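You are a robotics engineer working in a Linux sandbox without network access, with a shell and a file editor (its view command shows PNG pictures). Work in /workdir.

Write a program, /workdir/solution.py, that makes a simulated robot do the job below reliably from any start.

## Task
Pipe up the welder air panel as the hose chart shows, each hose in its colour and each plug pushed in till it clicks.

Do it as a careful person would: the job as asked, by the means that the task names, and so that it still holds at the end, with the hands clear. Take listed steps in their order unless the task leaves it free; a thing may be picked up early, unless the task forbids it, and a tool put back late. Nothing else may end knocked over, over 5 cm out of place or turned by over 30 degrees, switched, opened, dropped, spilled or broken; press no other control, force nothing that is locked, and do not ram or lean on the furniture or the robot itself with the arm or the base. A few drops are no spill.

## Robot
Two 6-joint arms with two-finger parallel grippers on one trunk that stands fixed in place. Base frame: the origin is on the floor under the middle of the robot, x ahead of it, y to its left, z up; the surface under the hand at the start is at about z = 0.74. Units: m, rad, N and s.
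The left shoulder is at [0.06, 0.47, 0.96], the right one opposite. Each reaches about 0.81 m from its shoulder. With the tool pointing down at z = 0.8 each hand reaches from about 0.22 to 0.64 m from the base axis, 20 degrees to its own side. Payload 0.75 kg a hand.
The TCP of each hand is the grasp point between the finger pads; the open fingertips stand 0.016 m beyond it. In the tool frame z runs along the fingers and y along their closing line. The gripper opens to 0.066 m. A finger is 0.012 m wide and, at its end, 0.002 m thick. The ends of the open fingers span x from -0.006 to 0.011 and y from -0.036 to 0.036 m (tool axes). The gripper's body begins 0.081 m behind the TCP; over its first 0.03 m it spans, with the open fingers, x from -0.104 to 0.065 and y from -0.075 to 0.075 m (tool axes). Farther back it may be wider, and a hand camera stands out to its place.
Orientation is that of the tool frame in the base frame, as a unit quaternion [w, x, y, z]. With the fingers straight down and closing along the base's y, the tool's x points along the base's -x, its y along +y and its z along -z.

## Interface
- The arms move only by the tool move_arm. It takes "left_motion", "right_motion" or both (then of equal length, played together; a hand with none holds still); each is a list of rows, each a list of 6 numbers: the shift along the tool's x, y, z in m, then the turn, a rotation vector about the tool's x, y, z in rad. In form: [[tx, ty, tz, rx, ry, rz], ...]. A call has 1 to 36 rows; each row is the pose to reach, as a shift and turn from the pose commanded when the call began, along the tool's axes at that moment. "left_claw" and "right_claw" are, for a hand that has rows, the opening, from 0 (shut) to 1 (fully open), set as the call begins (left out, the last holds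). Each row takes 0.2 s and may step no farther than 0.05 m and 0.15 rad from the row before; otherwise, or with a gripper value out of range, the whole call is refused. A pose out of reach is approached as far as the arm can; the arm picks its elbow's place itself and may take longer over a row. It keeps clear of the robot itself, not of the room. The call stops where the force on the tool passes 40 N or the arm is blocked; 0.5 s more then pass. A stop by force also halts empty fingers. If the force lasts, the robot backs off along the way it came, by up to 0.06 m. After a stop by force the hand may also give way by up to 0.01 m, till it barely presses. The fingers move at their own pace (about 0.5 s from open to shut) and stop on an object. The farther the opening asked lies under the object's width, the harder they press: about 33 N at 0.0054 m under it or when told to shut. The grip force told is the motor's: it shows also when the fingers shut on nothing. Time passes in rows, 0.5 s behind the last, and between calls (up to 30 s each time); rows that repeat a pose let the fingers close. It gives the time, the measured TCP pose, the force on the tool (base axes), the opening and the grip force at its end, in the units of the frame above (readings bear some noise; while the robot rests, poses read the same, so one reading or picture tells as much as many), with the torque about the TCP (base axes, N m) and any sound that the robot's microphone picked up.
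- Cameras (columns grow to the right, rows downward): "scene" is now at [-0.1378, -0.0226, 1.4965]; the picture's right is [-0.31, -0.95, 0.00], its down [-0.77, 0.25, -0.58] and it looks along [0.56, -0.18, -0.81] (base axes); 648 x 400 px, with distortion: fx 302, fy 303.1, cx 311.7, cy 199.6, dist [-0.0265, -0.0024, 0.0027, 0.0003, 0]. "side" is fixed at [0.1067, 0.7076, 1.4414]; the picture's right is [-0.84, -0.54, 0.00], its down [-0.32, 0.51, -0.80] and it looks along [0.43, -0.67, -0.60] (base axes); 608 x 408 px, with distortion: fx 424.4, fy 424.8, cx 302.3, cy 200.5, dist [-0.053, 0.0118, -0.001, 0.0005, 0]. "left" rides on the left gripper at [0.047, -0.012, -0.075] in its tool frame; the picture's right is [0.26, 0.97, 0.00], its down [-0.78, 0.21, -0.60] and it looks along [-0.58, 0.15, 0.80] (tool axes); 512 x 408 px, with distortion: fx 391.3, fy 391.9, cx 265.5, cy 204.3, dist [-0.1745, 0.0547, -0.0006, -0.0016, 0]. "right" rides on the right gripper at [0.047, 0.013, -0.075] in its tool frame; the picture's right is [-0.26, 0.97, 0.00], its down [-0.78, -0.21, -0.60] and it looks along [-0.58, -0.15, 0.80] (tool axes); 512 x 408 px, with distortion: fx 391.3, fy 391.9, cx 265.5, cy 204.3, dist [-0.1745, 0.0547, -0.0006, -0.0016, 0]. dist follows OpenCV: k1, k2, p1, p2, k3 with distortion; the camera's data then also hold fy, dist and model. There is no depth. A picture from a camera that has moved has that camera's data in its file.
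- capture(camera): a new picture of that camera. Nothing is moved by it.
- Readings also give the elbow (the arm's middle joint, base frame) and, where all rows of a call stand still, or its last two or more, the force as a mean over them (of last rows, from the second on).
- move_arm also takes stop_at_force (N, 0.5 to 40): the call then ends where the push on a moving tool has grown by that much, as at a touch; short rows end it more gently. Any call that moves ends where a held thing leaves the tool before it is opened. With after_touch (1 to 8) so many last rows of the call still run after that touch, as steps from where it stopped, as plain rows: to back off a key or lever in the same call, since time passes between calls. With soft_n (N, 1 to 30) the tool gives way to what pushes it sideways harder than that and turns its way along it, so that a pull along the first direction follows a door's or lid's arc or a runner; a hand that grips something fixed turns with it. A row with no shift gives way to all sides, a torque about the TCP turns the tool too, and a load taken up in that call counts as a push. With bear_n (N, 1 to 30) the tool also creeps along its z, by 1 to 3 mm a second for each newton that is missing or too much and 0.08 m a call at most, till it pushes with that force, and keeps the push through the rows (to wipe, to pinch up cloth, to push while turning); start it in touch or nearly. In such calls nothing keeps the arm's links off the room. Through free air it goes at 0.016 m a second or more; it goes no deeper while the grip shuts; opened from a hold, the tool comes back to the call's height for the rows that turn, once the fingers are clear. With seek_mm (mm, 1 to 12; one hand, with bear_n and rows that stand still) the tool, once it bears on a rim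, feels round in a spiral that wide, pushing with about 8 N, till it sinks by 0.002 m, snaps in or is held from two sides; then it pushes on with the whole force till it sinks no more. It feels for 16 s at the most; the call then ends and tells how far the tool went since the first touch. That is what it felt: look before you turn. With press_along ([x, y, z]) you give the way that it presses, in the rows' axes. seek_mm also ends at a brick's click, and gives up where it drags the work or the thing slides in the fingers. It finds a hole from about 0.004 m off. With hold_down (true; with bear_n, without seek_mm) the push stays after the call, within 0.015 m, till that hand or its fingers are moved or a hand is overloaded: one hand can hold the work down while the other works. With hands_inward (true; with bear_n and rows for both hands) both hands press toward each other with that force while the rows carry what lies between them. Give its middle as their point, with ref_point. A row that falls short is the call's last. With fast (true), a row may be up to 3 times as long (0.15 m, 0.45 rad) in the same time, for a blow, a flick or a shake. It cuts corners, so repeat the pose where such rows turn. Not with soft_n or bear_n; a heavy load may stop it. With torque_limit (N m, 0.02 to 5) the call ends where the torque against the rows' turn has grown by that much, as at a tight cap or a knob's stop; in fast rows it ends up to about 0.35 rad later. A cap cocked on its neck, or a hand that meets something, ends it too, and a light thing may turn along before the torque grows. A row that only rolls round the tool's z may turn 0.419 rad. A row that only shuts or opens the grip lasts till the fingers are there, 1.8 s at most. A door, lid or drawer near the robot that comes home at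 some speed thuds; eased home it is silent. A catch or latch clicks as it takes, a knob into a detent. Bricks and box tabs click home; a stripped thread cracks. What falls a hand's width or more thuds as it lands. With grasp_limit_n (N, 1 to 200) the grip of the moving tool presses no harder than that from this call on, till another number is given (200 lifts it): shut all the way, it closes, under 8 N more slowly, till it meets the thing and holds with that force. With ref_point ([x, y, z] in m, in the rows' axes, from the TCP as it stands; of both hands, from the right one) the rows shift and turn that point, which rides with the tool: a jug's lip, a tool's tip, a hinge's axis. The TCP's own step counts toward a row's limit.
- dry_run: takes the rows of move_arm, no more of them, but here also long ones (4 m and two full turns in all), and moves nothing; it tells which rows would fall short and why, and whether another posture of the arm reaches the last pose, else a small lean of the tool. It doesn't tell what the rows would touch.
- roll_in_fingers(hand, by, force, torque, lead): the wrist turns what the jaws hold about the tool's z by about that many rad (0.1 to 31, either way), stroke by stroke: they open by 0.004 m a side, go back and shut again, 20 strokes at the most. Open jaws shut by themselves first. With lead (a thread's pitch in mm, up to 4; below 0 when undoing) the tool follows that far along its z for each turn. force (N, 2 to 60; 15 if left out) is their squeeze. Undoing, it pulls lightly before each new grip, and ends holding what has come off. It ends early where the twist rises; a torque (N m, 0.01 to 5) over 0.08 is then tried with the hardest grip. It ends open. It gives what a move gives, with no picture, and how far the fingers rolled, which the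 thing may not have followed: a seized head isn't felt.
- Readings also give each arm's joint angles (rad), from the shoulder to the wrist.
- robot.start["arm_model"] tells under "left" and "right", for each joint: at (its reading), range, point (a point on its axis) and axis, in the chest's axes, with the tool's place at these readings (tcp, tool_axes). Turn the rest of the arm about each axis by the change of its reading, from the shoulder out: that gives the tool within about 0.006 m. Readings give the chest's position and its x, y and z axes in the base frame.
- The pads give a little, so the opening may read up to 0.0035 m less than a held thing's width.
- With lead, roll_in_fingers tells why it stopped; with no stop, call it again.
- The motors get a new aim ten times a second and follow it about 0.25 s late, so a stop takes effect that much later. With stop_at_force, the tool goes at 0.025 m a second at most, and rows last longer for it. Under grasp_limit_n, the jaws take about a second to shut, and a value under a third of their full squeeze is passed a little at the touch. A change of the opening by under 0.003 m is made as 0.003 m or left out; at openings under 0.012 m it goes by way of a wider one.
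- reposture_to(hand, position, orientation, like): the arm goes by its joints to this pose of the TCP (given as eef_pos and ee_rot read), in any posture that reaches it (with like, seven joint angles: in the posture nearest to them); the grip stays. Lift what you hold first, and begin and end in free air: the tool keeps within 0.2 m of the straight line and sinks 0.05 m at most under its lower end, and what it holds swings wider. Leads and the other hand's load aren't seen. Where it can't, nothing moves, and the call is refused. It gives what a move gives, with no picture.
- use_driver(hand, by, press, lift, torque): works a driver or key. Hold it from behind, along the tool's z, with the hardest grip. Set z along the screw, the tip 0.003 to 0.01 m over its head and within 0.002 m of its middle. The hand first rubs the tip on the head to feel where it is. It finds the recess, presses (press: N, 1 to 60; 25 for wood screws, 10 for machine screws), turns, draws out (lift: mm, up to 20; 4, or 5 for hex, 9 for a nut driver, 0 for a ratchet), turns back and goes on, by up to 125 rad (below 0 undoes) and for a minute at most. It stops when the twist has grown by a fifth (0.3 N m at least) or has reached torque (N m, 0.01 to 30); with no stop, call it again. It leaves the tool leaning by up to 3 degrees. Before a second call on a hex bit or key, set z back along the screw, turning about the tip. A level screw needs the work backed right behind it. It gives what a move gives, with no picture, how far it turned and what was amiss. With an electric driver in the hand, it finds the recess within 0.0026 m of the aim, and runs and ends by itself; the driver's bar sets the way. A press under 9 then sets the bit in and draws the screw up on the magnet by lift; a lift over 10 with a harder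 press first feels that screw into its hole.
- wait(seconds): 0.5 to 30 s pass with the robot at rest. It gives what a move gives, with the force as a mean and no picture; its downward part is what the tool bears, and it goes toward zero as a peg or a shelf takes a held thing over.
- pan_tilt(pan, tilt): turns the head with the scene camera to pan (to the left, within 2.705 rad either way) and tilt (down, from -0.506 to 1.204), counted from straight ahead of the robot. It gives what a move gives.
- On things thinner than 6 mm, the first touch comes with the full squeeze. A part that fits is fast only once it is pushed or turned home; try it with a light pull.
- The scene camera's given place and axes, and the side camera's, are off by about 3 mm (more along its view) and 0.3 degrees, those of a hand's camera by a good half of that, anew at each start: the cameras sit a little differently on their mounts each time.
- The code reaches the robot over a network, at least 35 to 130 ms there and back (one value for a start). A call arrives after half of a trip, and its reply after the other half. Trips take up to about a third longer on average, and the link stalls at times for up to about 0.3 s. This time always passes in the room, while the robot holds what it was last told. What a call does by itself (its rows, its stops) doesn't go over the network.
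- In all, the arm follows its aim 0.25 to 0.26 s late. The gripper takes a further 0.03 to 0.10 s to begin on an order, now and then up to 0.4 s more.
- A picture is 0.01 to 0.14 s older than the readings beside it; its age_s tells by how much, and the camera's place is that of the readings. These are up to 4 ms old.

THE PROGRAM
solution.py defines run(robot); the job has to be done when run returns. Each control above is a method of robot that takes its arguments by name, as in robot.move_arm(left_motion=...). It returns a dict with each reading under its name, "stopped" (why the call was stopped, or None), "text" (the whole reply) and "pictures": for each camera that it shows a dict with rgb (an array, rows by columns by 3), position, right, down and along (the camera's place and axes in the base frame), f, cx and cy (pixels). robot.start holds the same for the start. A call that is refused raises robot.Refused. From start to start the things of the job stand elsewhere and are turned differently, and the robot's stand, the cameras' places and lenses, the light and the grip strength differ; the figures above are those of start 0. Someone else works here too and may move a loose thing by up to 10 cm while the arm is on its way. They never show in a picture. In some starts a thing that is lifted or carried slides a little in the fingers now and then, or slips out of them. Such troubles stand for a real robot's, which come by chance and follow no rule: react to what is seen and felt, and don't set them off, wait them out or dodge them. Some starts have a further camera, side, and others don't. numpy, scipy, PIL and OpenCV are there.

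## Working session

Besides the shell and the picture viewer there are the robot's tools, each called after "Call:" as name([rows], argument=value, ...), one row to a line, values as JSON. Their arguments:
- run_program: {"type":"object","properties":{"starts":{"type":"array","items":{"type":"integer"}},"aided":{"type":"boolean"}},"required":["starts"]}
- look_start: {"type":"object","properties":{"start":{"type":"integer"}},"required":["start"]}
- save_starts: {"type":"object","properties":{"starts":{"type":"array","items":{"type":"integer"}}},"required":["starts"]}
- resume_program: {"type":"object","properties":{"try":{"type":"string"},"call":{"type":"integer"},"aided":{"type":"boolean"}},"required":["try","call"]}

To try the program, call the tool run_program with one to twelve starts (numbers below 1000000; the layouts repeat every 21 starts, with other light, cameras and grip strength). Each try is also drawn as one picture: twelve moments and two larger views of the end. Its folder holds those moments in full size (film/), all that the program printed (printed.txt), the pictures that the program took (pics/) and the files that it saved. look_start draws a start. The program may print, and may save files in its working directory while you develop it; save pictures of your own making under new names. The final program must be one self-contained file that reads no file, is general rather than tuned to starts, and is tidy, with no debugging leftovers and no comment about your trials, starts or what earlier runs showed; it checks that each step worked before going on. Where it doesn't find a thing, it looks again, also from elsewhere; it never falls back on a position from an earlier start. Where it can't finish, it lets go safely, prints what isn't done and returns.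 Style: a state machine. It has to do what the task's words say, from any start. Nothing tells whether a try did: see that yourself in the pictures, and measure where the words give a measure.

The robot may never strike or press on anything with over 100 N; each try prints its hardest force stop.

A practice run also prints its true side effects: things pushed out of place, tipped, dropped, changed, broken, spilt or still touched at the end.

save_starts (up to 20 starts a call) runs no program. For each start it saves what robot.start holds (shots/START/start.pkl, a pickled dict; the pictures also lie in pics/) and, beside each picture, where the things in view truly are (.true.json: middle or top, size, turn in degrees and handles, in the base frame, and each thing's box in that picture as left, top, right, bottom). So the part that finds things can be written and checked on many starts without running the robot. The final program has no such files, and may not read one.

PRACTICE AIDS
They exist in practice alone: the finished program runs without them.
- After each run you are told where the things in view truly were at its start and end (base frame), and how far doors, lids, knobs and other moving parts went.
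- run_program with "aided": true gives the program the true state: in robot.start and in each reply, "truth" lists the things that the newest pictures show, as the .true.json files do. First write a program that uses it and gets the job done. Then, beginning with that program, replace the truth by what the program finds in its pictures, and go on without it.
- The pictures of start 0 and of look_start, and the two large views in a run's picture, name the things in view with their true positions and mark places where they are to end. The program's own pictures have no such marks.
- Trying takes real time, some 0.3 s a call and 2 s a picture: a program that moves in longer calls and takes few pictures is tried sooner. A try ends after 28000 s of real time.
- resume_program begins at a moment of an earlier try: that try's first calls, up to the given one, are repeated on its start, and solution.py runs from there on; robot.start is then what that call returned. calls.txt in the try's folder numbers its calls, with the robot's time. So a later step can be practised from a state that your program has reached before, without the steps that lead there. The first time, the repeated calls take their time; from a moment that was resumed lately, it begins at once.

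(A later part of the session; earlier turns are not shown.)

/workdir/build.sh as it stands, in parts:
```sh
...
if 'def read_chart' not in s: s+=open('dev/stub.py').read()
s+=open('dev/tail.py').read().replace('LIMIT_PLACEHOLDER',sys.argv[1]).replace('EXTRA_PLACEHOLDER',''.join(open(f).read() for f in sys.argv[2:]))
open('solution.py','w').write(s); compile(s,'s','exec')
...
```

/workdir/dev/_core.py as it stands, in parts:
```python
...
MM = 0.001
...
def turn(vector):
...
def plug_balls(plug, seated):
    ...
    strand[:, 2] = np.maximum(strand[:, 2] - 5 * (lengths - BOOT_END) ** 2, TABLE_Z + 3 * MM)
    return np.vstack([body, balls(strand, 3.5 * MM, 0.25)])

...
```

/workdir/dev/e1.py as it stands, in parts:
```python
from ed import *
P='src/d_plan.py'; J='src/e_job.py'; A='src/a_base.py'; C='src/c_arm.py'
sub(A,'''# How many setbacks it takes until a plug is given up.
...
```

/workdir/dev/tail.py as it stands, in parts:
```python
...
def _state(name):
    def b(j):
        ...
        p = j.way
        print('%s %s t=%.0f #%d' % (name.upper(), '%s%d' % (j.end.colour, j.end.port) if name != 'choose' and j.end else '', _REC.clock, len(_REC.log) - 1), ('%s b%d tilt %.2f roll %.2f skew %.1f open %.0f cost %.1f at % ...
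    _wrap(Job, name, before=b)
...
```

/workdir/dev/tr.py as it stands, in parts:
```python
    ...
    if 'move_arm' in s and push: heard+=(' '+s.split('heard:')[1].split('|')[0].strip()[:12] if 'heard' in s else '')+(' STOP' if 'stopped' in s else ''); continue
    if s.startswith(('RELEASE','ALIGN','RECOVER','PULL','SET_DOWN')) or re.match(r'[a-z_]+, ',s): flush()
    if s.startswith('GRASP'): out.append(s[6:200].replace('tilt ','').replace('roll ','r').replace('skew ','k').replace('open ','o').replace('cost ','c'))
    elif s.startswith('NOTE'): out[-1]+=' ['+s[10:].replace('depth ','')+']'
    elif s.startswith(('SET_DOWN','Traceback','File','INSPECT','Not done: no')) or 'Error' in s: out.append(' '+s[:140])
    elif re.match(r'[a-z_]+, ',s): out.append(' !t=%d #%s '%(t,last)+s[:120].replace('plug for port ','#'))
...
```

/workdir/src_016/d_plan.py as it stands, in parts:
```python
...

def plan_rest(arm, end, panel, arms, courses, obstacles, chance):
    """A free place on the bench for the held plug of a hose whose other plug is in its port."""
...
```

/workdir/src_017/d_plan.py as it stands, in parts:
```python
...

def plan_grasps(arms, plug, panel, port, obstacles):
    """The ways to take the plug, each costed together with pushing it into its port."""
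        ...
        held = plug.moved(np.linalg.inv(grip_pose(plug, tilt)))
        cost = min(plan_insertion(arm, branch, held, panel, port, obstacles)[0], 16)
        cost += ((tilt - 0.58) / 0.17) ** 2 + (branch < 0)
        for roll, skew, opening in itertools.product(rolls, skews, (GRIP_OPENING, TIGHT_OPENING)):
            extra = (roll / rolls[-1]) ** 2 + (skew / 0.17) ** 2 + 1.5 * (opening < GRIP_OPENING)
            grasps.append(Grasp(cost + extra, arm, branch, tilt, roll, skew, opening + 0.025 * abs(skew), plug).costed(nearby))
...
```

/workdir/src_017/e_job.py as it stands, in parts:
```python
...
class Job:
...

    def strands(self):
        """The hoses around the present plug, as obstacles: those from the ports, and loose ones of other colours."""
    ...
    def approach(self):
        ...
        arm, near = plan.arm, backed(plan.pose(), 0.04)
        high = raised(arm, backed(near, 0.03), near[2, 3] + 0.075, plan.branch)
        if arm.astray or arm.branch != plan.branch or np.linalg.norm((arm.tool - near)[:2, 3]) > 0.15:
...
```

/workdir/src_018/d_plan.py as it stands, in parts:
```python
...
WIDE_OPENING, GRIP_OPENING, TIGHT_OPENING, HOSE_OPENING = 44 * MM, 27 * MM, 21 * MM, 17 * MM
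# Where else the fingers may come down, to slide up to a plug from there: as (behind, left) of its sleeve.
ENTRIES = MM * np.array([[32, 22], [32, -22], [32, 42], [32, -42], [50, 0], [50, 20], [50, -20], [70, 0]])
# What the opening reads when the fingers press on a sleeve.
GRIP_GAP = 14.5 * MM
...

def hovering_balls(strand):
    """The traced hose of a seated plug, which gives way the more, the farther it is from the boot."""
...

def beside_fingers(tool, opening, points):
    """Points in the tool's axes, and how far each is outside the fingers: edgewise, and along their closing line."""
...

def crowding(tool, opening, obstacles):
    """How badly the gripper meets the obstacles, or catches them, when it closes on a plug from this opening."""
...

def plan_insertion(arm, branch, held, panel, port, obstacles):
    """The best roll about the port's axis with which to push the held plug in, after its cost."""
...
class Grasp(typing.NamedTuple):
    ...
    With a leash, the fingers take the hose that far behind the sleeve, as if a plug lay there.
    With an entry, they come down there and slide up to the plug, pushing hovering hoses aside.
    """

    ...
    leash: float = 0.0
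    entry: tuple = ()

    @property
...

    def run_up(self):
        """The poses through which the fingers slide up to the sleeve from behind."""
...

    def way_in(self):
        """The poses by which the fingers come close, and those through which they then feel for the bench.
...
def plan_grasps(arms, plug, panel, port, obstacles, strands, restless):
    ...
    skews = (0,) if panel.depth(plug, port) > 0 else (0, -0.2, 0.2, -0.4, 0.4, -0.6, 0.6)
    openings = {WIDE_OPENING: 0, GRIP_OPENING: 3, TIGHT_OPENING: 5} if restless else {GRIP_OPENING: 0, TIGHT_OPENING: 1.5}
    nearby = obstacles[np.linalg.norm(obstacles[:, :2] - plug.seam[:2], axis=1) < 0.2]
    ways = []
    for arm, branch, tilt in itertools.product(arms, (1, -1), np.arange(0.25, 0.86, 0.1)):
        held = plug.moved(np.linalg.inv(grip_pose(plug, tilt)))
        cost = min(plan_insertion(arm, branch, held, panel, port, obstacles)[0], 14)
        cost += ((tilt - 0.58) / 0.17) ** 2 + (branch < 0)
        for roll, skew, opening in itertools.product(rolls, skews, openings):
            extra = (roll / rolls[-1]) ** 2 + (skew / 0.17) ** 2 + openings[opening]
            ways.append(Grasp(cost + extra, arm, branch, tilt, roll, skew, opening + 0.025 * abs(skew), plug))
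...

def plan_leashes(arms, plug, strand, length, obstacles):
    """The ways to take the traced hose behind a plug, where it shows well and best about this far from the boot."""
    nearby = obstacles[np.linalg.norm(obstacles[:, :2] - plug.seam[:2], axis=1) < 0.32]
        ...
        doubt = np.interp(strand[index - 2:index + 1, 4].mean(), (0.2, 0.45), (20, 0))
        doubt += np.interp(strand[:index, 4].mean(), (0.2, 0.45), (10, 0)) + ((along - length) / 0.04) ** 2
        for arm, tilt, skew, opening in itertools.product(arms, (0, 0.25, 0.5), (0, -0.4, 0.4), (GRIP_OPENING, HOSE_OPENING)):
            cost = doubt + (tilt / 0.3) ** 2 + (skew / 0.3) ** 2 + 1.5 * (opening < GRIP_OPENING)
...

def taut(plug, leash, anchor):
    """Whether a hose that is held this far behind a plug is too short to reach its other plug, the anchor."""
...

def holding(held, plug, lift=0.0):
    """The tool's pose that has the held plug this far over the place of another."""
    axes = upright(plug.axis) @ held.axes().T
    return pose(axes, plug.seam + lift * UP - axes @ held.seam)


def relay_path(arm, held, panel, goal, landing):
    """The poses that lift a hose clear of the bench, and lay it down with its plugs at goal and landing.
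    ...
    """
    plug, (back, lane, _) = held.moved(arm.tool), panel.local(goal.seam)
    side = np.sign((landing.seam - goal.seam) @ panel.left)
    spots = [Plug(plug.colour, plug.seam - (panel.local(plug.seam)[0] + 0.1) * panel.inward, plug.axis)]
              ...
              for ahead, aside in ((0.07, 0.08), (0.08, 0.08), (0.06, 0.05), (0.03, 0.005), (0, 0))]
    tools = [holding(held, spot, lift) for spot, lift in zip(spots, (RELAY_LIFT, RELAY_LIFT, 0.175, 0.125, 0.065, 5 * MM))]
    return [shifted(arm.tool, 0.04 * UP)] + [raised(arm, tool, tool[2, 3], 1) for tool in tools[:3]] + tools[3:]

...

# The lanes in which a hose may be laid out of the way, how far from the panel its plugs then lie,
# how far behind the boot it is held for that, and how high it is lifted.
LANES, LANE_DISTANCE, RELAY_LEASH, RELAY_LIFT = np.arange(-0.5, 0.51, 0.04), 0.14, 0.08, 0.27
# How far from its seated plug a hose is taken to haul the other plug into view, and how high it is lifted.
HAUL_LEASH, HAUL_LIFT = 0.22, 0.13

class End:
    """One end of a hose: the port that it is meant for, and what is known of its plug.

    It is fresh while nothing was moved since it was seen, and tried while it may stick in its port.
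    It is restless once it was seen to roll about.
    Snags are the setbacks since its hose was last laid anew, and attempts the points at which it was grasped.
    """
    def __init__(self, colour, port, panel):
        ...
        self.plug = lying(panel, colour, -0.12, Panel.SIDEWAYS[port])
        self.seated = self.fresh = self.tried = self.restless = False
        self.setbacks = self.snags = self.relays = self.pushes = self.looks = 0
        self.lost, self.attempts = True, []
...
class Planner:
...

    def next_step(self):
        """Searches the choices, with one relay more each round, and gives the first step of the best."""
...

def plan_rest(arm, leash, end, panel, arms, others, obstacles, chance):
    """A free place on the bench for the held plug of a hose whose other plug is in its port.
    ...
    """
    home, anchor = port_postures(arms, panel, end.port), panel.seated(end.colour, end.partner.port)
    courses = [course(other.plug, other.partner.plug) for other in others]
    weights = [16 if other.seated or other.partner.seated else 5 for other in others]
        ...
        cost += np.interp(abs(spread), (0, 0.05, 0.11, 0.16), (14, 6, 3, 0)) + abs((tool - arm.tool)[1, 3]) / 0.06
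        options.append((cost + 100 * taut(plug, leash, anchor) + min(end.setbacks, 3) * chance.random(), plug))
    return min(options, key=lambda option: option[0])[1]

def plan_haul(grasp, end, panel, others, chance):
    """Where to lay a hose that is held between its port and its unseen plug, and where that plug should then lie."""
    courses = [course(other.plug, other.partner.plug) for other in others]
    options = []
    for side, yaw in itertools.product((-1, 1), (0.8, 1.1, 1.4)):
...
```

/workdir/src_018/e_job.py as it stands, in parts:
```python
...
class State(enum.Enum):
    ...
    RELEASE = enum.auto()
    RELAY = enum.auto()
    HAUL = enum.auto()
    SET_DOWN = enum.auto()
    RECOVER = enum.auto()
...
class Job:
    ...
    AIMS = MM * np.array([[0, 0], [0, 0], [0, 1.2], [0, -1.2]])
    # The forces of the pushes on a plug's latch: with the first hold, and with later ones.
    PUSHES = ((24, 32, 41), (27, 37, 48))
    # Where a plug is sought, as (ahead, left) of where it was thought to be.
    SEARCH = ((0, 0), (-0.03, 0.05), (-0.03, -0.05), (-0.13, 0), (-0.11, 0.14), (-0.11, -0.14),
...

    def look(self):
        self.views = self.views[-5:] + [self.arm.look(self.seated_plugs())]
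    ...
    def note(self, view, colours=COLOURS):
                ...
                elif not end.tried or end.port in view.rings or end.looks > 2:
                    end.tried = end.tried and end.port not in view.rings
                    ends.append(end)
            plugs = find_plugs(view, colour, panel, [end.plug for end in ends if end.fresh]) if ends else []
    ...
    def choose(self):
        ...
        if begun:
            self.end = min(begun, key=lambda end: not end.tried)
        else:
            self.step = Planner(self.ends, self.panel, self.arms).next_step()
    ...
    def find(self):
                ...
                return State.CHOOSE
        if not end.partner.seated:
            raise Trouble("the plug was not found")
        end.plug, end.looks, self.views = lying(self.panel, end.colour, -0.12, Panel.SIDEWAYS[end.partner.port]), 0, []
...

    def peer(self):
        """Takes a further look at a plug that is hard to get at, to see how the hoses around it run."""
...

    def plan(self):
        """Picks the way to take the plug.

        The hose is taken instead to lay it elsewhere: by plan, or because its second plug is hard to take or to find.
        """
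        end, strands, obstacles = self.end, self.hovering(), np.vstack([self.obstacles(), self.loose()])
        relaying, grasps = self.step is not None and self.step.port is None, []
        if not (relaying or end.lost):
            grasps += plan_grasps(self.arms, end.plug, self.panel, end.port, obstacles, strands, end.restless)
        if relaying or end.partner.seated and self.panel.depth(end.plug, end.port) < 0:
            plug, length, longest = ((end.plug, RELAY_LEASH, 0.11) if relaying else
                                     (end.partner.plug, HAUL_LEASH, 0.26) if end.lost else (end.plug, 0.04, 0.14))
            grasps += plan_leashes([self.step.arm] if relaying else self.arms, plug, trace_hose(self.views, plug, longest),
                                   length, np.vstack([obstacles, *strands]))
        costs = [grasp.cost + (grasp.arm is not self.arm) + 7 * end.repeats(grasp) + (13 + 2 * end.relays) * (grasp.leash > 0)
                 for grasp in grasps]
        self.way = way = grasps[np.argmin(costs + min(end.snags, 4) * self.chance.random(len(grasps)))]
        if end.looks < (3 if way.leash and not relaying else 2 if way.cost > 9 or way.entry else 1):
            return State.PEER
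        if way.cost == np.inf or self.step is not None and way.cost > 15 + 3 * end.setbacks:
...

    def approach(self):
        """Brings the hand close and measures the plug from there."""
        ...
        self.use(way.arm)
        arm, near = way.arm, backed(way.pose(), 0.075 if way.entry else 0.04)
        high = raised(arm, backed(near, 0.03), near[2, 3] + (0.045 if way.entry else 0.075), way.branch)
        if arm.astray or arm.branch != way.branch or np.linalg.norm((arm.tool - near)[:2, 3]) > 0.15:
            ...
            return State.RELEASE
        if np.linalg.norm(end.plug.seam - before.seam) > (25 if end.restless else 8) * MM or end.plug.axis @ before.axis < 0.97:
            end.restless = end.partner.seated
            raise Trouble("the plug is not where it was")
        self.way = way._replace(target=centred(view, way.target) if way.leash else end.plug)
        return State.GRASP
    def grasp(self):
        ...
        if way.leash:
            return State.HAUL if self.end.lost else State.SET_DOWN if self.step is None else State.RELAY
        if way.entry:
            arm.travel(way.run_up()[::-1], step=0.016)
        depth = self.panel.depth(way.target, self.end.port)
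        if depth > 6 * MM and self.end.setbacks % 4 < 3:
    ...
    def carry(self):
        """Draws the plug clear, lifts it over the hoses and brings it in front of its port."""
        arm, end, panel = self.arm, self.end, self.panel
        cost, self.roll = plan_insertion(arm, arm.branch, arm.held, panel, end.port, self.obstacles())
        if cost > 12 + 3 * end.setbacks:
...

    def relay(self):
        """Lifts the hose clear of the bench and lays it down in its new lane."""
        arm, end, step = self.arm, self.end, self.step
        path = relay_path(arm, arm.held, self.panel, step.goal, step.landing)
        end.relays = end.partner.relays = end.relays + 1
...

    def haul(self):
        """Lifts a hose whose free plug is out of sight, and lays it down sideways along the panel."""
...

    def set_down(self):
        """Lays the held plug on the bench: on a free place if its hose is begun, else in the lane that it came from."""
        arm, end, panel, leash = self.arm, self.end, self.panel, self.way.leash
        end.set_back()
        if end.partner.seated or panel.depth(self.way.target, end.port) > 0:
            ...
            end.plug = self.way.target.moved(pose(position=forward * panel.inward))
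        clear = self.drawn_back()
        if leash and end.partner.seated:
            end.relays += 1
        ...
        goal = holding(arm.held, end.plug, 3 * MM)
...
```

```bash
cd /workdir/dev; cat > e2.py <<'E'
from ed import *
old=open('/workdir/src_017/d_plan.py').read()
def part(s,a,b): i=s.index(a); return s[i:s.index(b,i)]
P='src/d_plan.py'
cut(P,'# Where else the fingers may come down','# What the opening reads','')
cut(P,'def beside_fingers','def plan_insertion',part(old,'def crowding','def plan_insertion'))
sub(P,'''    With an entry, they come down there and slide up to the plug, pushing hovering hoses aside.
''','')
sub(P,'''    entry: tuple = ()
''','')
cut(P,'    def run_up','def plan_leashes',part(old,'    def way_in','def plan_leashes'))
sub(P,'def plan_grasps(arms, plug, panel, port, obstacles):','def plan_grasps(arms, plug, panel, port, obstacles, restless):')
sub(P,'''    nearby = obstacles[np.linalg.norm(obstacles[:, :2] - plug.seam[:2], axis=1) < 0.2]
''','''    openings = {WIDE_OPENING: 0, GRIP_OPENING: 3, TIGHT_OPENING: 5} if restless else {GRIP_OPENING: 0, TIGHT_OPENING: 1.5}
    nearby = obstacles[np.linalg.norm(obstacles[:, :2] - plug.seam[:2], axis=1) < 0.2]
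''')
sub(P,'obstacles)[0], 16)','obstacles)[0], 14)')
sub(P,'itertools.product(rolls, skews, (GRIP_OPENING, TIGHT_OPENING))','itertools.product(rolls, skews, openings)')
sub(P,'(skew / 0.17) ** 2 + 1.5 * (opening < GRIP_OPENING)','(skew / 0.17) ** 2 + openings[opening]')
sub(P,'def plan_leashes(arms, plug, strand, length, obstacles):\n    """The ways to take the traced hose behind a plug, where it shows well and best about this far from the boot."""',
 'def plan_leashes(arm, plug, strand, obstacles):\n    """The ways to take the traced hose behind a plug, where it shows well."""')
sub(P,'((along - length) / 0.04)','((along - RELAY_LEASH) / 0.04)')
sub(P,'for arm, tilt, skew, opening in itertools.product(arms, (0, 0.25, 0.5)','for tilt, skew, opening in itertools.product((0, 0.25, 0.5)')
cut(P,'def taut','def holding','')
sub(P,'def relay_path(arm, held, panel, goal, landing):','def relay_path(arm, panel, goal, landing, leash):')
sub(P,'''    plug, (back, lane, _) = held.moved(arm.tool), panel.local(goal.seam)
''','''    plug, (back, lane, _) = arm.held.moved(arm.tool), panel.local(goal.seam)
''')
sub(P,'''    tools = [holding(held, spot, lift) for spot, lift in zip(spots, (RELAY_LIFT, RELAY_LIFT, 0.175, 0.125, 0.065, 5 * MM))]
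''','''    lifts = np.append(np.array([0.27, 0.27, 0.175, 0.125, 0.065]) * (1 if leash else 1.3), 5 * MM)
    tools = [holding(arm.held, spot, lift) for spot, lift in zip(spots, lifts)]
''')
cut(P,'# The lanes in which a hose','\n\nclass End','''# The lanes in which a hose may be laid out of the way, how far from the panel its plugs then lie,
# and how far behind the boot it is best held for that.
LANES, LANE_DISTANCE, RELAY_LEASH = np.arange(-0.5, 0.51, 0.04), 0.14, 0.08
''')
sub(P,'''    It is restless once it was seen to roll about.
''','''    It is restless once it was seen to roll about, and recalled while it is to be pulled out of its port again.
''')
sub(P,'self.tried = self.restless = False','self.tried = self.restless = self.recalled = False')
sub(P,'self.relays = self.pushes','self.relays = self.restarts = self.pushes')
sub(P,'''    def next_step(self):''','''    def restart(self, end):
        """The step that takes a hose by this end's plug and lays it into the best lane."""
        index, present = [end in hose for hose in self.hoses].index(True), tuple(range(len(self.hoses)))
        lane = min(range(len(present), len(self.lies)),
                   key=lambda lie: self.order(present[:index] + (lie,) + present[index + 1:])[0])
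        return self.relay(index, lane)[1]._replace(end=end)

    def next_step(self):''')
sub(P,'def plan_rest(arm, leash, end,','def plan_rest(arm, end,')
sub(P,'''    home, anchor = port_postures(arms, panel, end.port), panel.seated(end.colour, end.partner.port)
''','''    home = port_postures(arms, panel, end.port)
''')
sub(P,'cost + 100 * taut(plug, leash, anchor) + min','cost + min')
cut(P,'\n\n\ndef plan_haul',None,'\n\n')

J='src/e_job.py'; oldj=open('/workdir/src_017/e_job.py').read()
sub(J,'''    RELAY = enum.auto()
    HAUL = enum.auto()
''','''    RECALL = enum.auto()
    UNPLUG = enum.auto()
    RELAY = enum.auto()
''')
cut(J,'    def hovering','    def look',part(oldj,'    def strands','    def look'))
sub(J,'''            self.end = min(begun, key=lambda end: not end.tried)
''','''            self.end = end = min(begun, key=lambda end: not end.tried)
            if end.recalled:
                self.step = Planner(self.ends, self.panel, self.arms).restart(end)
''')
sub(J,'''                    end.tried = end.tried and end.port not in view.rings
''','''                    if end.port in view.rings:
                        end.tried = end.recalled = False
''')
cut(J,'''        if not end.partner.seated:
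            raise Trouble("the plug was not found")''','    def peer','''        if end.partner.seated:
            return State.RECALL
        raise Trouble("the plug was not found")

''')
cut(J,'    def plan(self)','    def approach','''    def plan(self):
        """Picks the way to take the plug, or its hose if that is to be laid elsewhere."""
        end, step, obstacles = self.end, self.step, np.vstack([self.obstacles(), self.strands()])
        if step is None or step.port is not None or end.recalled:
            arms = [step.arm] if end.recalled else self.arms
            grasps = plan_grasps(arms, end.plug, self.panel, end.port, obstacles, end.restless)
        else:
            grasps = plan_leashes(step.arm, end.plug, trace_hose(self.views, end.plug, 0.11), obstacles)
        costs = [grasp.cost + (grasp.arm is not self.arm) + 7 * end.repeats(grasp) for grasp in grasps]
        self.way = way = grasps[np.argmin(costs + min(end.snags, 4) * self.chance.random(len(grasps)))]
        if way.cost > 9 and end.looks < 2:
            return State.PEER
        if end.partner.seated and not end.tried and way.cost > 13 + 4 * (end.restarts - end.snags):
            return State.RECALL
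        if way.cost == np.inf or step is not None and way.cost > 15 + 3 * end.setbacks:
            raise Trouble("there is no room for the fingers")
        return State.APPROACH

''')
sub(J,'backed(way.pose(), 0.075 if way.entry else 0.04)','backed(way.pose(), 0.04)')
sub(J,'near[2, 3] + (0.045 if way.entry else 0.075)','near[2, 3] + 0.075')
sub(J,'''            return State.HAUL if self.end.lost else State.SET_DOWN if self.step is None else State.RELAY
        if way.entry:
            arm.travel(way.run_up()[::-1], step=0.016)
''','''            return State.RELAY
        if self.end.recalled:
            return State.UNPLUG
''')
sub(J,'''    def relay(self):''','''    def recall(self):
        """Gives up a second plug that cannot be got at: the first is to come out, so that the hose is laid anew."""
        end, first = self.end, self.end.partner
        end.set_back()
        end.snags, end.restarts, end.restless = 0, end.restarts + 1, False
        if first.waiting or end.waiting:
            first.seated, first.fresh, first.tried, first.recalled, first.pushes = False, False, True, True, 0
        return State.CHOOSE

    def unplug(self):
        """Pulls the plug straight out of its port, harder each time."""
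        arm, end = self.arm, self.end
        arm.move([shifted(arm.tool, -1.5 * MM * self.panel.inward)])
        origin, self.lead, end.recalled = arm.tool, arm.lead, False
        for force in self.PULLS:
            self.press(origin, -4 * MM, -force)
            if self.tip_error()[0] < SEATED_DEPTH - 8 * MM:
                break
        else:
            raise Trouble("the plug does not come out")
        arm.travel([self.drawn_back()], step=0.012)
        end.tried = False
        return State.RELAY

    def relay(self):''')
sub(J,'''        if first.waiting or end.waiting:
''','''        if end.waiting and first.setbacks < PATIENCE // 2:
''')
sub(J,'relay_path(arm, arm.held, self.panel, step.goal, step.landing)','relay_path(arm, self.panel, step.goal, step.landing, self.way.leash)')
cut(J,'    def haul','    def set_down','')
sub(J,'arm, end, panel, leash = self.arm, self.end, self.panel, self.way.leash\n        end.set_back()','arm, end, panel = self.arm, self.end, self.panel\n        end.set_back()')
sub(J,'plan_rest(arm, leash, end','plan_rest(arm, end')
cut(J,'        clear = self.drawn_back()\n        if leash and','        overhead =','''        clear, goal = self.drawn_back(), holding(arm.held, end.plug, 3 * MM)
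''')
sub(J,'''    # The forces of the pushes on a plug's latch: with the first hold, and with later ones.
    PUSHES = ((24, 32, 41), (27, 37, 48))
''','''    # The forces of the pushes on a plug's latch, with the first hold and with later ones, and of the pulls on it.
    PUSHES, PULLS = ((24, 32, 41), (27, 37, 48)), (14, 22, 30, 38, 46, 54)
''')
sub('dev/tail.py',"(' entry %s' % _n(p.entry, d=0) if p.entry else '') + (' LOST' if j.end.lost else '')","(' RECALLED' if j.end.recalled else '')")
E
python e2.py && cd .. && ./build.sh 16 && grep -n "RELAY_LIFT\|entry\b\|HAUL\|taut\|hovering()" src/*.py; cd dev; F() { sed 's/\]o0/]/; s/ \[[0-9]* [a-z]* [-0-9.]* s[0-9.]*\]//g' | cut -c1-130; }; python tr.py 018_start76 250 700 | F;  awk '/t=3[0-9][0-9] /{f=1} /t=621 #295/{exit} f{print}' ../runs/018_start76/trace.txt | grep -E "^ +\*|^APPROACH" | cut -c1-70 | head -70
```

```text
src/c_arm.py:121:        _, rings, (slopes, weight, surprise) = min(fits, key=lambda entry: entry[0])
 {0.3,0.1>15.3 f24/14!}
red12 t=284 #158 r 0.55 r-0.06 k-0.2 o32 c2.5 at [-41 -165 7]/5/1 s1.02 >[-32 -133 8]o1 g15.0 {-0.3,-0.8>16.0 f32/14!}
red15 t=334 #193 r 0.25 c1.4 at [-23 -223 7]/-28/0 s0.97 leash 91 g4.8
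 SET_DOWN red15 t=343 #202
 !t=368 #213 approach: the plug is not where it was x13
red15 t=621 #295 r 0.35 k0.2 o49 c10.8 at [-139 -317 8]/-100/-3 s0.83 entry [32 22] g15.0 {-0.7,0.1>16.6 f32/14!}
 !t=652 #310 release: the pose is out of reach
yellow11 t=669 #325 r 0.55 r-0.06 o21 c3.1 at [-134 -26 7]/11/1 s0.98 >[-63 -51 8] g14.7 {-0.7,0.3>15.5 f24/15!}
      *15 red [-25 -222 8]/-29/2 s0.90  
      *15 red [-25 -221 8]/-28/2 s0.86  
      *15 red [-25 -222 8]/-29/2 s0.88  
APPROACH red15 t=328 #191 
      *15 red [-23 -223 7]/-28/0 s0.97  
      *15 red [-133 -305 8]/-113/-0 s0.69  
      *15 red [-135 -310 8]/-122/21 s0.78  
      *15 red [-137 -315 8]/-112/1 s0.80  
APPROACH red15 t=368 #211 
      *15 red [-138 -315 9]/-102/-16 s0.90  
      *15 red [-136 -312 8]/-113/-1 s0.73  
APPROACH red15 t=383 #217 
      *15 red [-138 -317 7]/-99/-5 s0.84  
      *15 red [-133 -304 8]/-111/-1 s0.69  
APPROACH red15 t=401 #223 
      *15 red [-138 -315 11]/-101/-18 s0.83  
      *15 red [-135 -312 8]/-114/1 s0.77  
APPROACH red15 t=418 #229 
      *15 red [-138 -316 8]/-99/-3 s0.82  
      *15 red [-135 -311 8]/-115/1 s0.72  
APPROACH red15 t=435 #235 
      *15 red [-141 -325 5]/-92/-2 s0.78  
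      *15 red [-134 -306 8]/-114/5 s0.67  
      *15 red [-135 -314 8]/-116/-3 s0.79  
APPROACH red15 t=459 #243 
      *15 red [-138 -316 7]/-97/-1 s0.81  
      *15 red [-137 -311 8]/-119/-0 s0.73  
APPROACH red15 t=476 #249 
      *15 red [-138 -317 7]/-99/-7 s0.86  
      *15 red [-135 -310 8]/-113/0 s0.69  
APPROACH red15 t=494 #255 
      *15 red [-140 -324 7]/-98/-7 s0.77  
      *15 red [-135 -312 8]/-113/-1 s0.77  
APPROACH red15 t=514 #261 
      *15 red [-139 -316 8]/-100/-10 s0.86  
      *15 red [-135 -311 8]/-114/1 s0.74  
APPROACH red15 t=532 #267 
      *15 red [-141 -324 6]/-96/-0 s0.80  
      *15 red [-135 -310 8]/-113/0 s0.67  
      *15 red [-136 -315 8]/-117/-2 s0.81  
APPROACH red15 t=556 #275 
      *15 red [-138 -316 7]/-99/-4 s0.84  
      *15 red [-135 -311 8]/-113/-2 s0.71  
APPROACH red15 t=573 #281 
      *15 red [-139 -322 8]/-97/-8 s0.74  
      *15 red [-136 -309 9]/-113/0 s0.68  
APPROACH red15 t=593 #287 
      *15 red [-141 -325 5]/-98/1 s0.77  
      *15 red [-136 -314 8]/-113/0 s0.77  
APPROACH red15 t=612 #293 
      *15 red [-139 -317 8]/-100/-3 s0.83  
```

```bash
cd /workdir/dev; python - <<'E'
from ed import *
cut('src/e_job.py','        if np.linalg.norm(end.plug.seam - before.seam) > (25','        self.way = way._replace','''        shift = np.linalg.norm(end.plug.seam - before.seam)
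        if shift > (25 if end.restless else 8) * MM or end.plug.axis @ before.axis < 0.97:
            end.restless, end.fresh = end.partner.seated, shift < 25 * MM
            end.set_back()
            arm.travel([high])
            return State.CHOOSE
''')
E
cat > v5.py <<'E'
from lib import *
# v5.py run:graspidx ... : last far view and near view before a grasp with the estimate drawn
import re
ims=[]
for a in sys.argv[1:]:
    run,i=a.split(':'); i=int(i); run=run if '_' in run else '018_start'+run; V=views(run)
    line=[l for l in open('/workdir/runs/%s/trace.txt'%run) if l.startswith('GRASP') and '#%d '%i in l][0]
    m=re.search(r'GRASP (\D+).*at \[(\S+) (\S+) (\S+)\]/(\S+)/(\S+)',line); col=[]
    for j in [j for j in sorted(V) if j<=i][-2:]:
        v,panel,d=getview(run,j,False); p=asplug(panel,m.group(1),np.array([float(m.group(k)) for k in (2,3,4)]),float(m.group(5)),float(m.group(6)))
        col.append(overlay(v,p,(80,80),2,a))
    ims.append(np.vstack(col))
cv2.imwrite('/workdir/pics/a.png',np.hstack(ims))
E
python v5.py 66:195 66:223 66:259 66:396 67:575
```

```text
(no output)
```

View /workdir/pics/a.png

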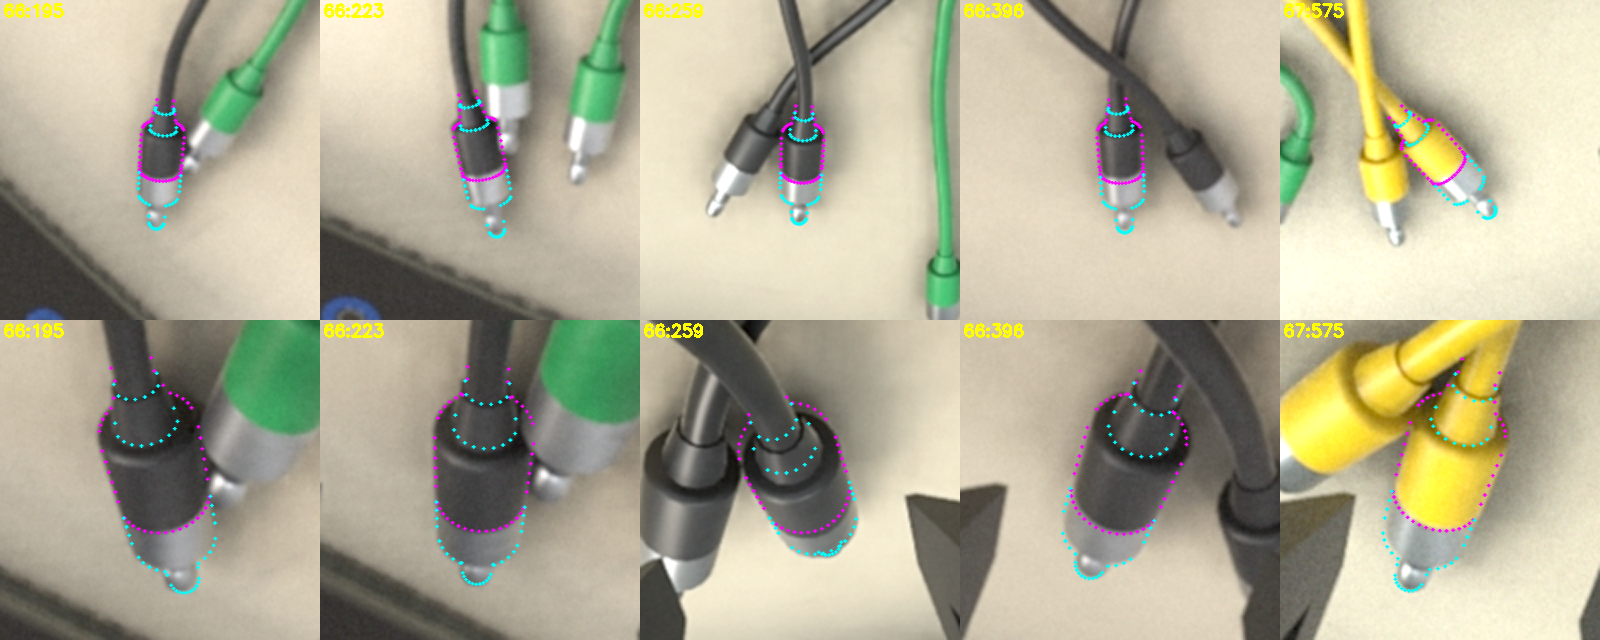

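```bash
cd /workdir/dev; python - <<'E'
from ed import *
sub('src/d_plan.py','''    return np.vstack([body, balls(strand, 3.5 * MM, 0.25)])''','''    nipple = balls([plug.at(along * MM) for along in (18, 25)], 3.5 * MM, 0.8)
    return np.vstack([body, nipple, balls(strand, 3.5 * MM, 0.25)])''')
sub('dev/tr.py',"'ALIGN','RECOVER','PULL','SET_DOWN')","'ALIGN','RECOVER','RELAY','SET_DOWN')")
sub('dev/tr.py',"s.startswith(('SET_DOWN','Traceback'","s.startswith(('RECALL','SET_DOWN','Traceback'")
E
cat > x30.py <<'E'
def _force(j):
    if j.end.partner.seated and not j.end.tried and not j.end.restarts and not j.end.partner.restarts:
        print('FORCED'); return State.RECALL
_wrap(Job, 'plan', before=_force)
def _stop(j):
    if sum(e.seated for e in j.ends) >= 4 or _REC.clock > 480: return State.FINISH
_wrap(Job, 'choose', before=_stop)
_ns = Planner.next_step
def _next(p):
    cost, step = p.order(tuple(range(len(p.hoses))))
    return step if step.end.snags < 2 else _ns(p)
Planner.next_step = _next
def _shot(a, r, goals, **k):
    if _REC.job.end is not None and a.held is not None and goals[-1][2, 3] > 0.93: _REC.capture(camera='side' if 'side' in _REC.start['pictures'] else 'scene')
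_wrap(Arm, 'travel', _shot)
E
cd ..; ./build.sh 16 dev/x30.py; cd dev; cat > v3.py <<'E'
from v1 import *
import _core
CH=[('blue',(0,3)),('red',(1,2)),('yellow',(4,7)),('black',(5,6)),('green',(8,10)),('yellow',(9,11)),('red',(12,15)),('blue',(13,14))]
def job(run,idx):
    vs,panel,d,plug=case(run,idx); L=loadlog(run); st=dict(L[0][2]); st['pictures']={h:pic(L[0],h) for h in HANDS}
    j=Job(Fake(st)); j.calibration=Calibration(d['panel']); j.calibration.state=d['state']
    for a in j.arms: a.calibration=j.calibration
    for c,ports in CH:
        a,b=(End(c,p,panel) for p in ports); a.partner,b.partner=b,a; j.ends+=[a,b]
    for e in j.ends:
        if (e.colour,e.port) in d['seated']: e.seated=True; e.lost=False; e.plug=panel.seated(e.colour,e.port)
        elif (e.colour,e.port)==d['end']: j.end=e; e.see(plug); e.looks=3
        else: e.plug=lying(panel,e.colour,-0.14,Panel.SIDEWAYS[min(e.port,e.partner.port)]*1.3+0.024*(e.port<e.partner.port)); e.lost=False
    j.views=vs[:-1][-6:]; return j,vs[-1]
if __name__=='__main__':
  for a in sys.argv[1:]:
    run,i=a.split(':'); j,near=job(run if '_' in run else '018_start'+run,int(i)); t=time.time()
    print(a,j.plan(),'%.1f'%j.way.cost,end=' '); j.recall(); j.choose(); e=j.end; e.looks=3; print(e,j.plan(),end=' '); p=j.way; P=j.panel
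    arm=j.arm=p.arm; arm.read=arm.chain.forward(arm.solve(p.pose(),p.branch)); arm.branch=p.branch
    arm.travel=arm.feel=arm.grip=lambda *a,**k:None; arm.gap=GRIP_GAP; st=j.grasp()
    path=relay_path(arm,P,j.step.goal,j.step.landing,0)
    print(st,'%s b%d tilt %.2f roll %.2f cost %.1f'%(arm.hand[0],p.branch,p.tilt,p.roll,p.cost),'lane %.0f'%(1000*P.local(j.step.goal.seam)[1]),['%.1f'%strain(arm,[g],arm.branch) for g in path],'%.0fs'%(time.time()-t))
E
python v3.py 67:256 75:739 66:602 66:848 72:463 76:735 77:235 73:647 017_start63:583 017_start54:965 017_start60:604
```

```text
67:256 State.RECALL 58.3 blue plug for port 4 State.APPROACH State.UNPLUG l b1 tilt 0.55 roll 0.24 cost 0.8 lane 488 ['0.0', '0.0', '0.0', '0.0', '0.0', '2.5', '4.1'] 4s
75:739 State.RECALL 55.7 blue plug for port 14 State.APPROACH State.UNPLUG r b1 tilt 0.55 roll -0.24 cost 1.3 lane -512 ['0.0', '0.0', '0.0', '0.0', '0.0', '2.4', '3.1'] 4s
66:602 State.RECALL 38.3 black plug for port 7 State.APPROACH State.UNPLUG l b1 tilt 0.65 roll 0.00 cost 0.2 lane 168 ['0.0', '2.1', '0.0', '0.0', '0.0', '0.0', '0.0'] 4s
66:848 State.RECALL 49.7 blue plug for port 1 State.APPROACH State.UNPLUG l b1 tilt 0.55 roll 0.24 cost 1.2 lane 512 ['0.0', '0.0', '0.0', '0.0', '0.1', 'inf', 'inf'] 6s
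72:463 State.RECALL 38.5 yellow plug for port 5 State.APPROACH State.UNPLUG l b1 tilt 0.55 roll 0.00 cost 0.1 lane 288 ['0.0', '0.5', '0.0', '0.0', '0.0', '0.0', '0.2'] 3s
76:735 State.APPROACH 8.9 blue plug for port 1 State.APPROACH State.UNPLUG l b1 tilt 0.55 roll 0.24 cost 0.5 lane 512 ['0.0', '0.0', '0.0', '0.0', '0.0', 'inf', 'inf'] 4s
77:235 State.APPROACH 10.2 green plug for port 11 State.APPROACH State.UNPLUG r b1 tilt 0.55 roll 0.00 cost 0.1 lane 8 ['0.0', '0.0', '1.1', '0.9', '0.0', '0.0', '0.0'] 3s
73:647 State.APPROACH 5.6 red plug for port 16 State.APPROACH State.UNPLUG r b1 tilt 0.55 roll -0.24 cost 1.4 lane -512 ['0.0', '0.0', '0.0', '0.0', '0.8', 'inf', 'inf'] 4s
017_start63:583 State.RECALL 54.6 black plug for port 6 State.APPROACH State.UNPLUG l b1 tilt 0.55 roll 0.00 cost 0.0 lane 312 ['0.0', '1.9', '0.0', '0.0', '0.0', '1.9', '3.2'] 5s
017_start54:965 State.RECALL inf red plug for port 16 State.APPROACH State.UNPLUG r b1 tilt 0.35 roll 0.24 cost 3.5 lane -472 ['0.0', '0.0', '0.0', '0.0', '0.0', '0.2', 'inf'] 5s
017_start60:604 State.RECALL 37.8 red plug for port 3 State.APPROACH State.UNPLUG l b1 tilt 0.55 roll 0.24 cost 1.1 lane 368 ['0.0', '0.0', '0.0', '0.0', '0.6', 'inf', 'inf'] 4s
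```

```bash
cd /workdir/dev; python - <<'E'
from ed import *
P='src/d_plan.py'
sub(P,'''def holding(held, plug, lift=0.0):
    """The tool's pose that has the held plug this far over the place of another."""
    axes = upright(plug.axis) @ held.axes().T
''','''def holding(held, plug, lift, roll=0.0):
    """The tool's pose that has the held plug this far over the place of another."""
    axes = upright(plug.axis) @ turn([roll, 0, 0]) @ held.axes().T
''')
sub(P,'''    tools = [holding(arm.held, spot, lift) for spot, lift in zip(spots, lifts)]
''','''    paths = {roll: [holding(arm.held, spot, lift, roll) for spot, lift in zip(spots, lifts)]
             for roll in np.linspace(-0.4, 0.4, 5)}
    tools = paths[min(paths, key=lambda roll: strain(arm, paths[roll][3:], arm.branch) + (roll / 0.1) ** 2)]
''')
sub(P,'raised(arm, tool, tool[2, 3], 1) for tool in tools[:3]','raised(arm, tool, tool[2, 3], arm.branch) for tool in tools[:3]')
E
python v3.py 67:256 66:848 76:735 73:647 017_start54:965 017_start60:604; cd ..; ./build.sh 16 dev/x30.py
```

```text
67:256 State.RECALL 58.3 blue plug for port 4 State.APPROACH State.UNPLUG l b1 tilt 0.55 roll 0.24 cost 0.8 lane 488 ['0.0', '0.0', '0.0', '0.0', '0.0', '0.0', '0.1'] 4s
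66:848 State.RECALL 49.7 blue plug for port 1 State.APPROACH State.UNPLUG l b1 tilt 0.55 roll 0.24 cost 1.2 lane 512 ['0.0', '0.0', '0.0', '0.0', '0.0', '1.1', '1.6'] 6s
76:735 State.APPROACH 8.9 blue plug for port 1 State.APPROACH State.UNPLUG l b1 tilt 0.55 roll 0.24 cost 0.5 lane 512 ['0.0', '0.0', '0.0', '0.0', '0.0', '0.8', '1.2'] 4s
73:647 State.APPROACH 5.6 red plug for port 16 State.APPROACH State.UNPLUG r b1 tilt 0.55 roll -0.24 cost 1.4 lane -512 ['0.0', '0.0', '0.0', '0.0', '0.3', '2.5', '1.9'] 4s
017_start54:965 State.RECALL inf red plug for port 16 State.APPROACH State.UNPLUG r b1 tilt 0.35 roll 0.24 cost 3.5 lane -472 ['0.0', '0.0', '0.0', '0.0', '0.0', '0.0', '0.6'] 5s
017_start60:604 State.RECALL 37.8 red plug for port 3 State.APPROACH State.UNPLUG l b1 tilt 0.55 roll 0.24 cost 1.1 lane 368 ['0.0', '0.0', '0.0', '0.0', '0.1', '1.7', '1.6'] 4s
```

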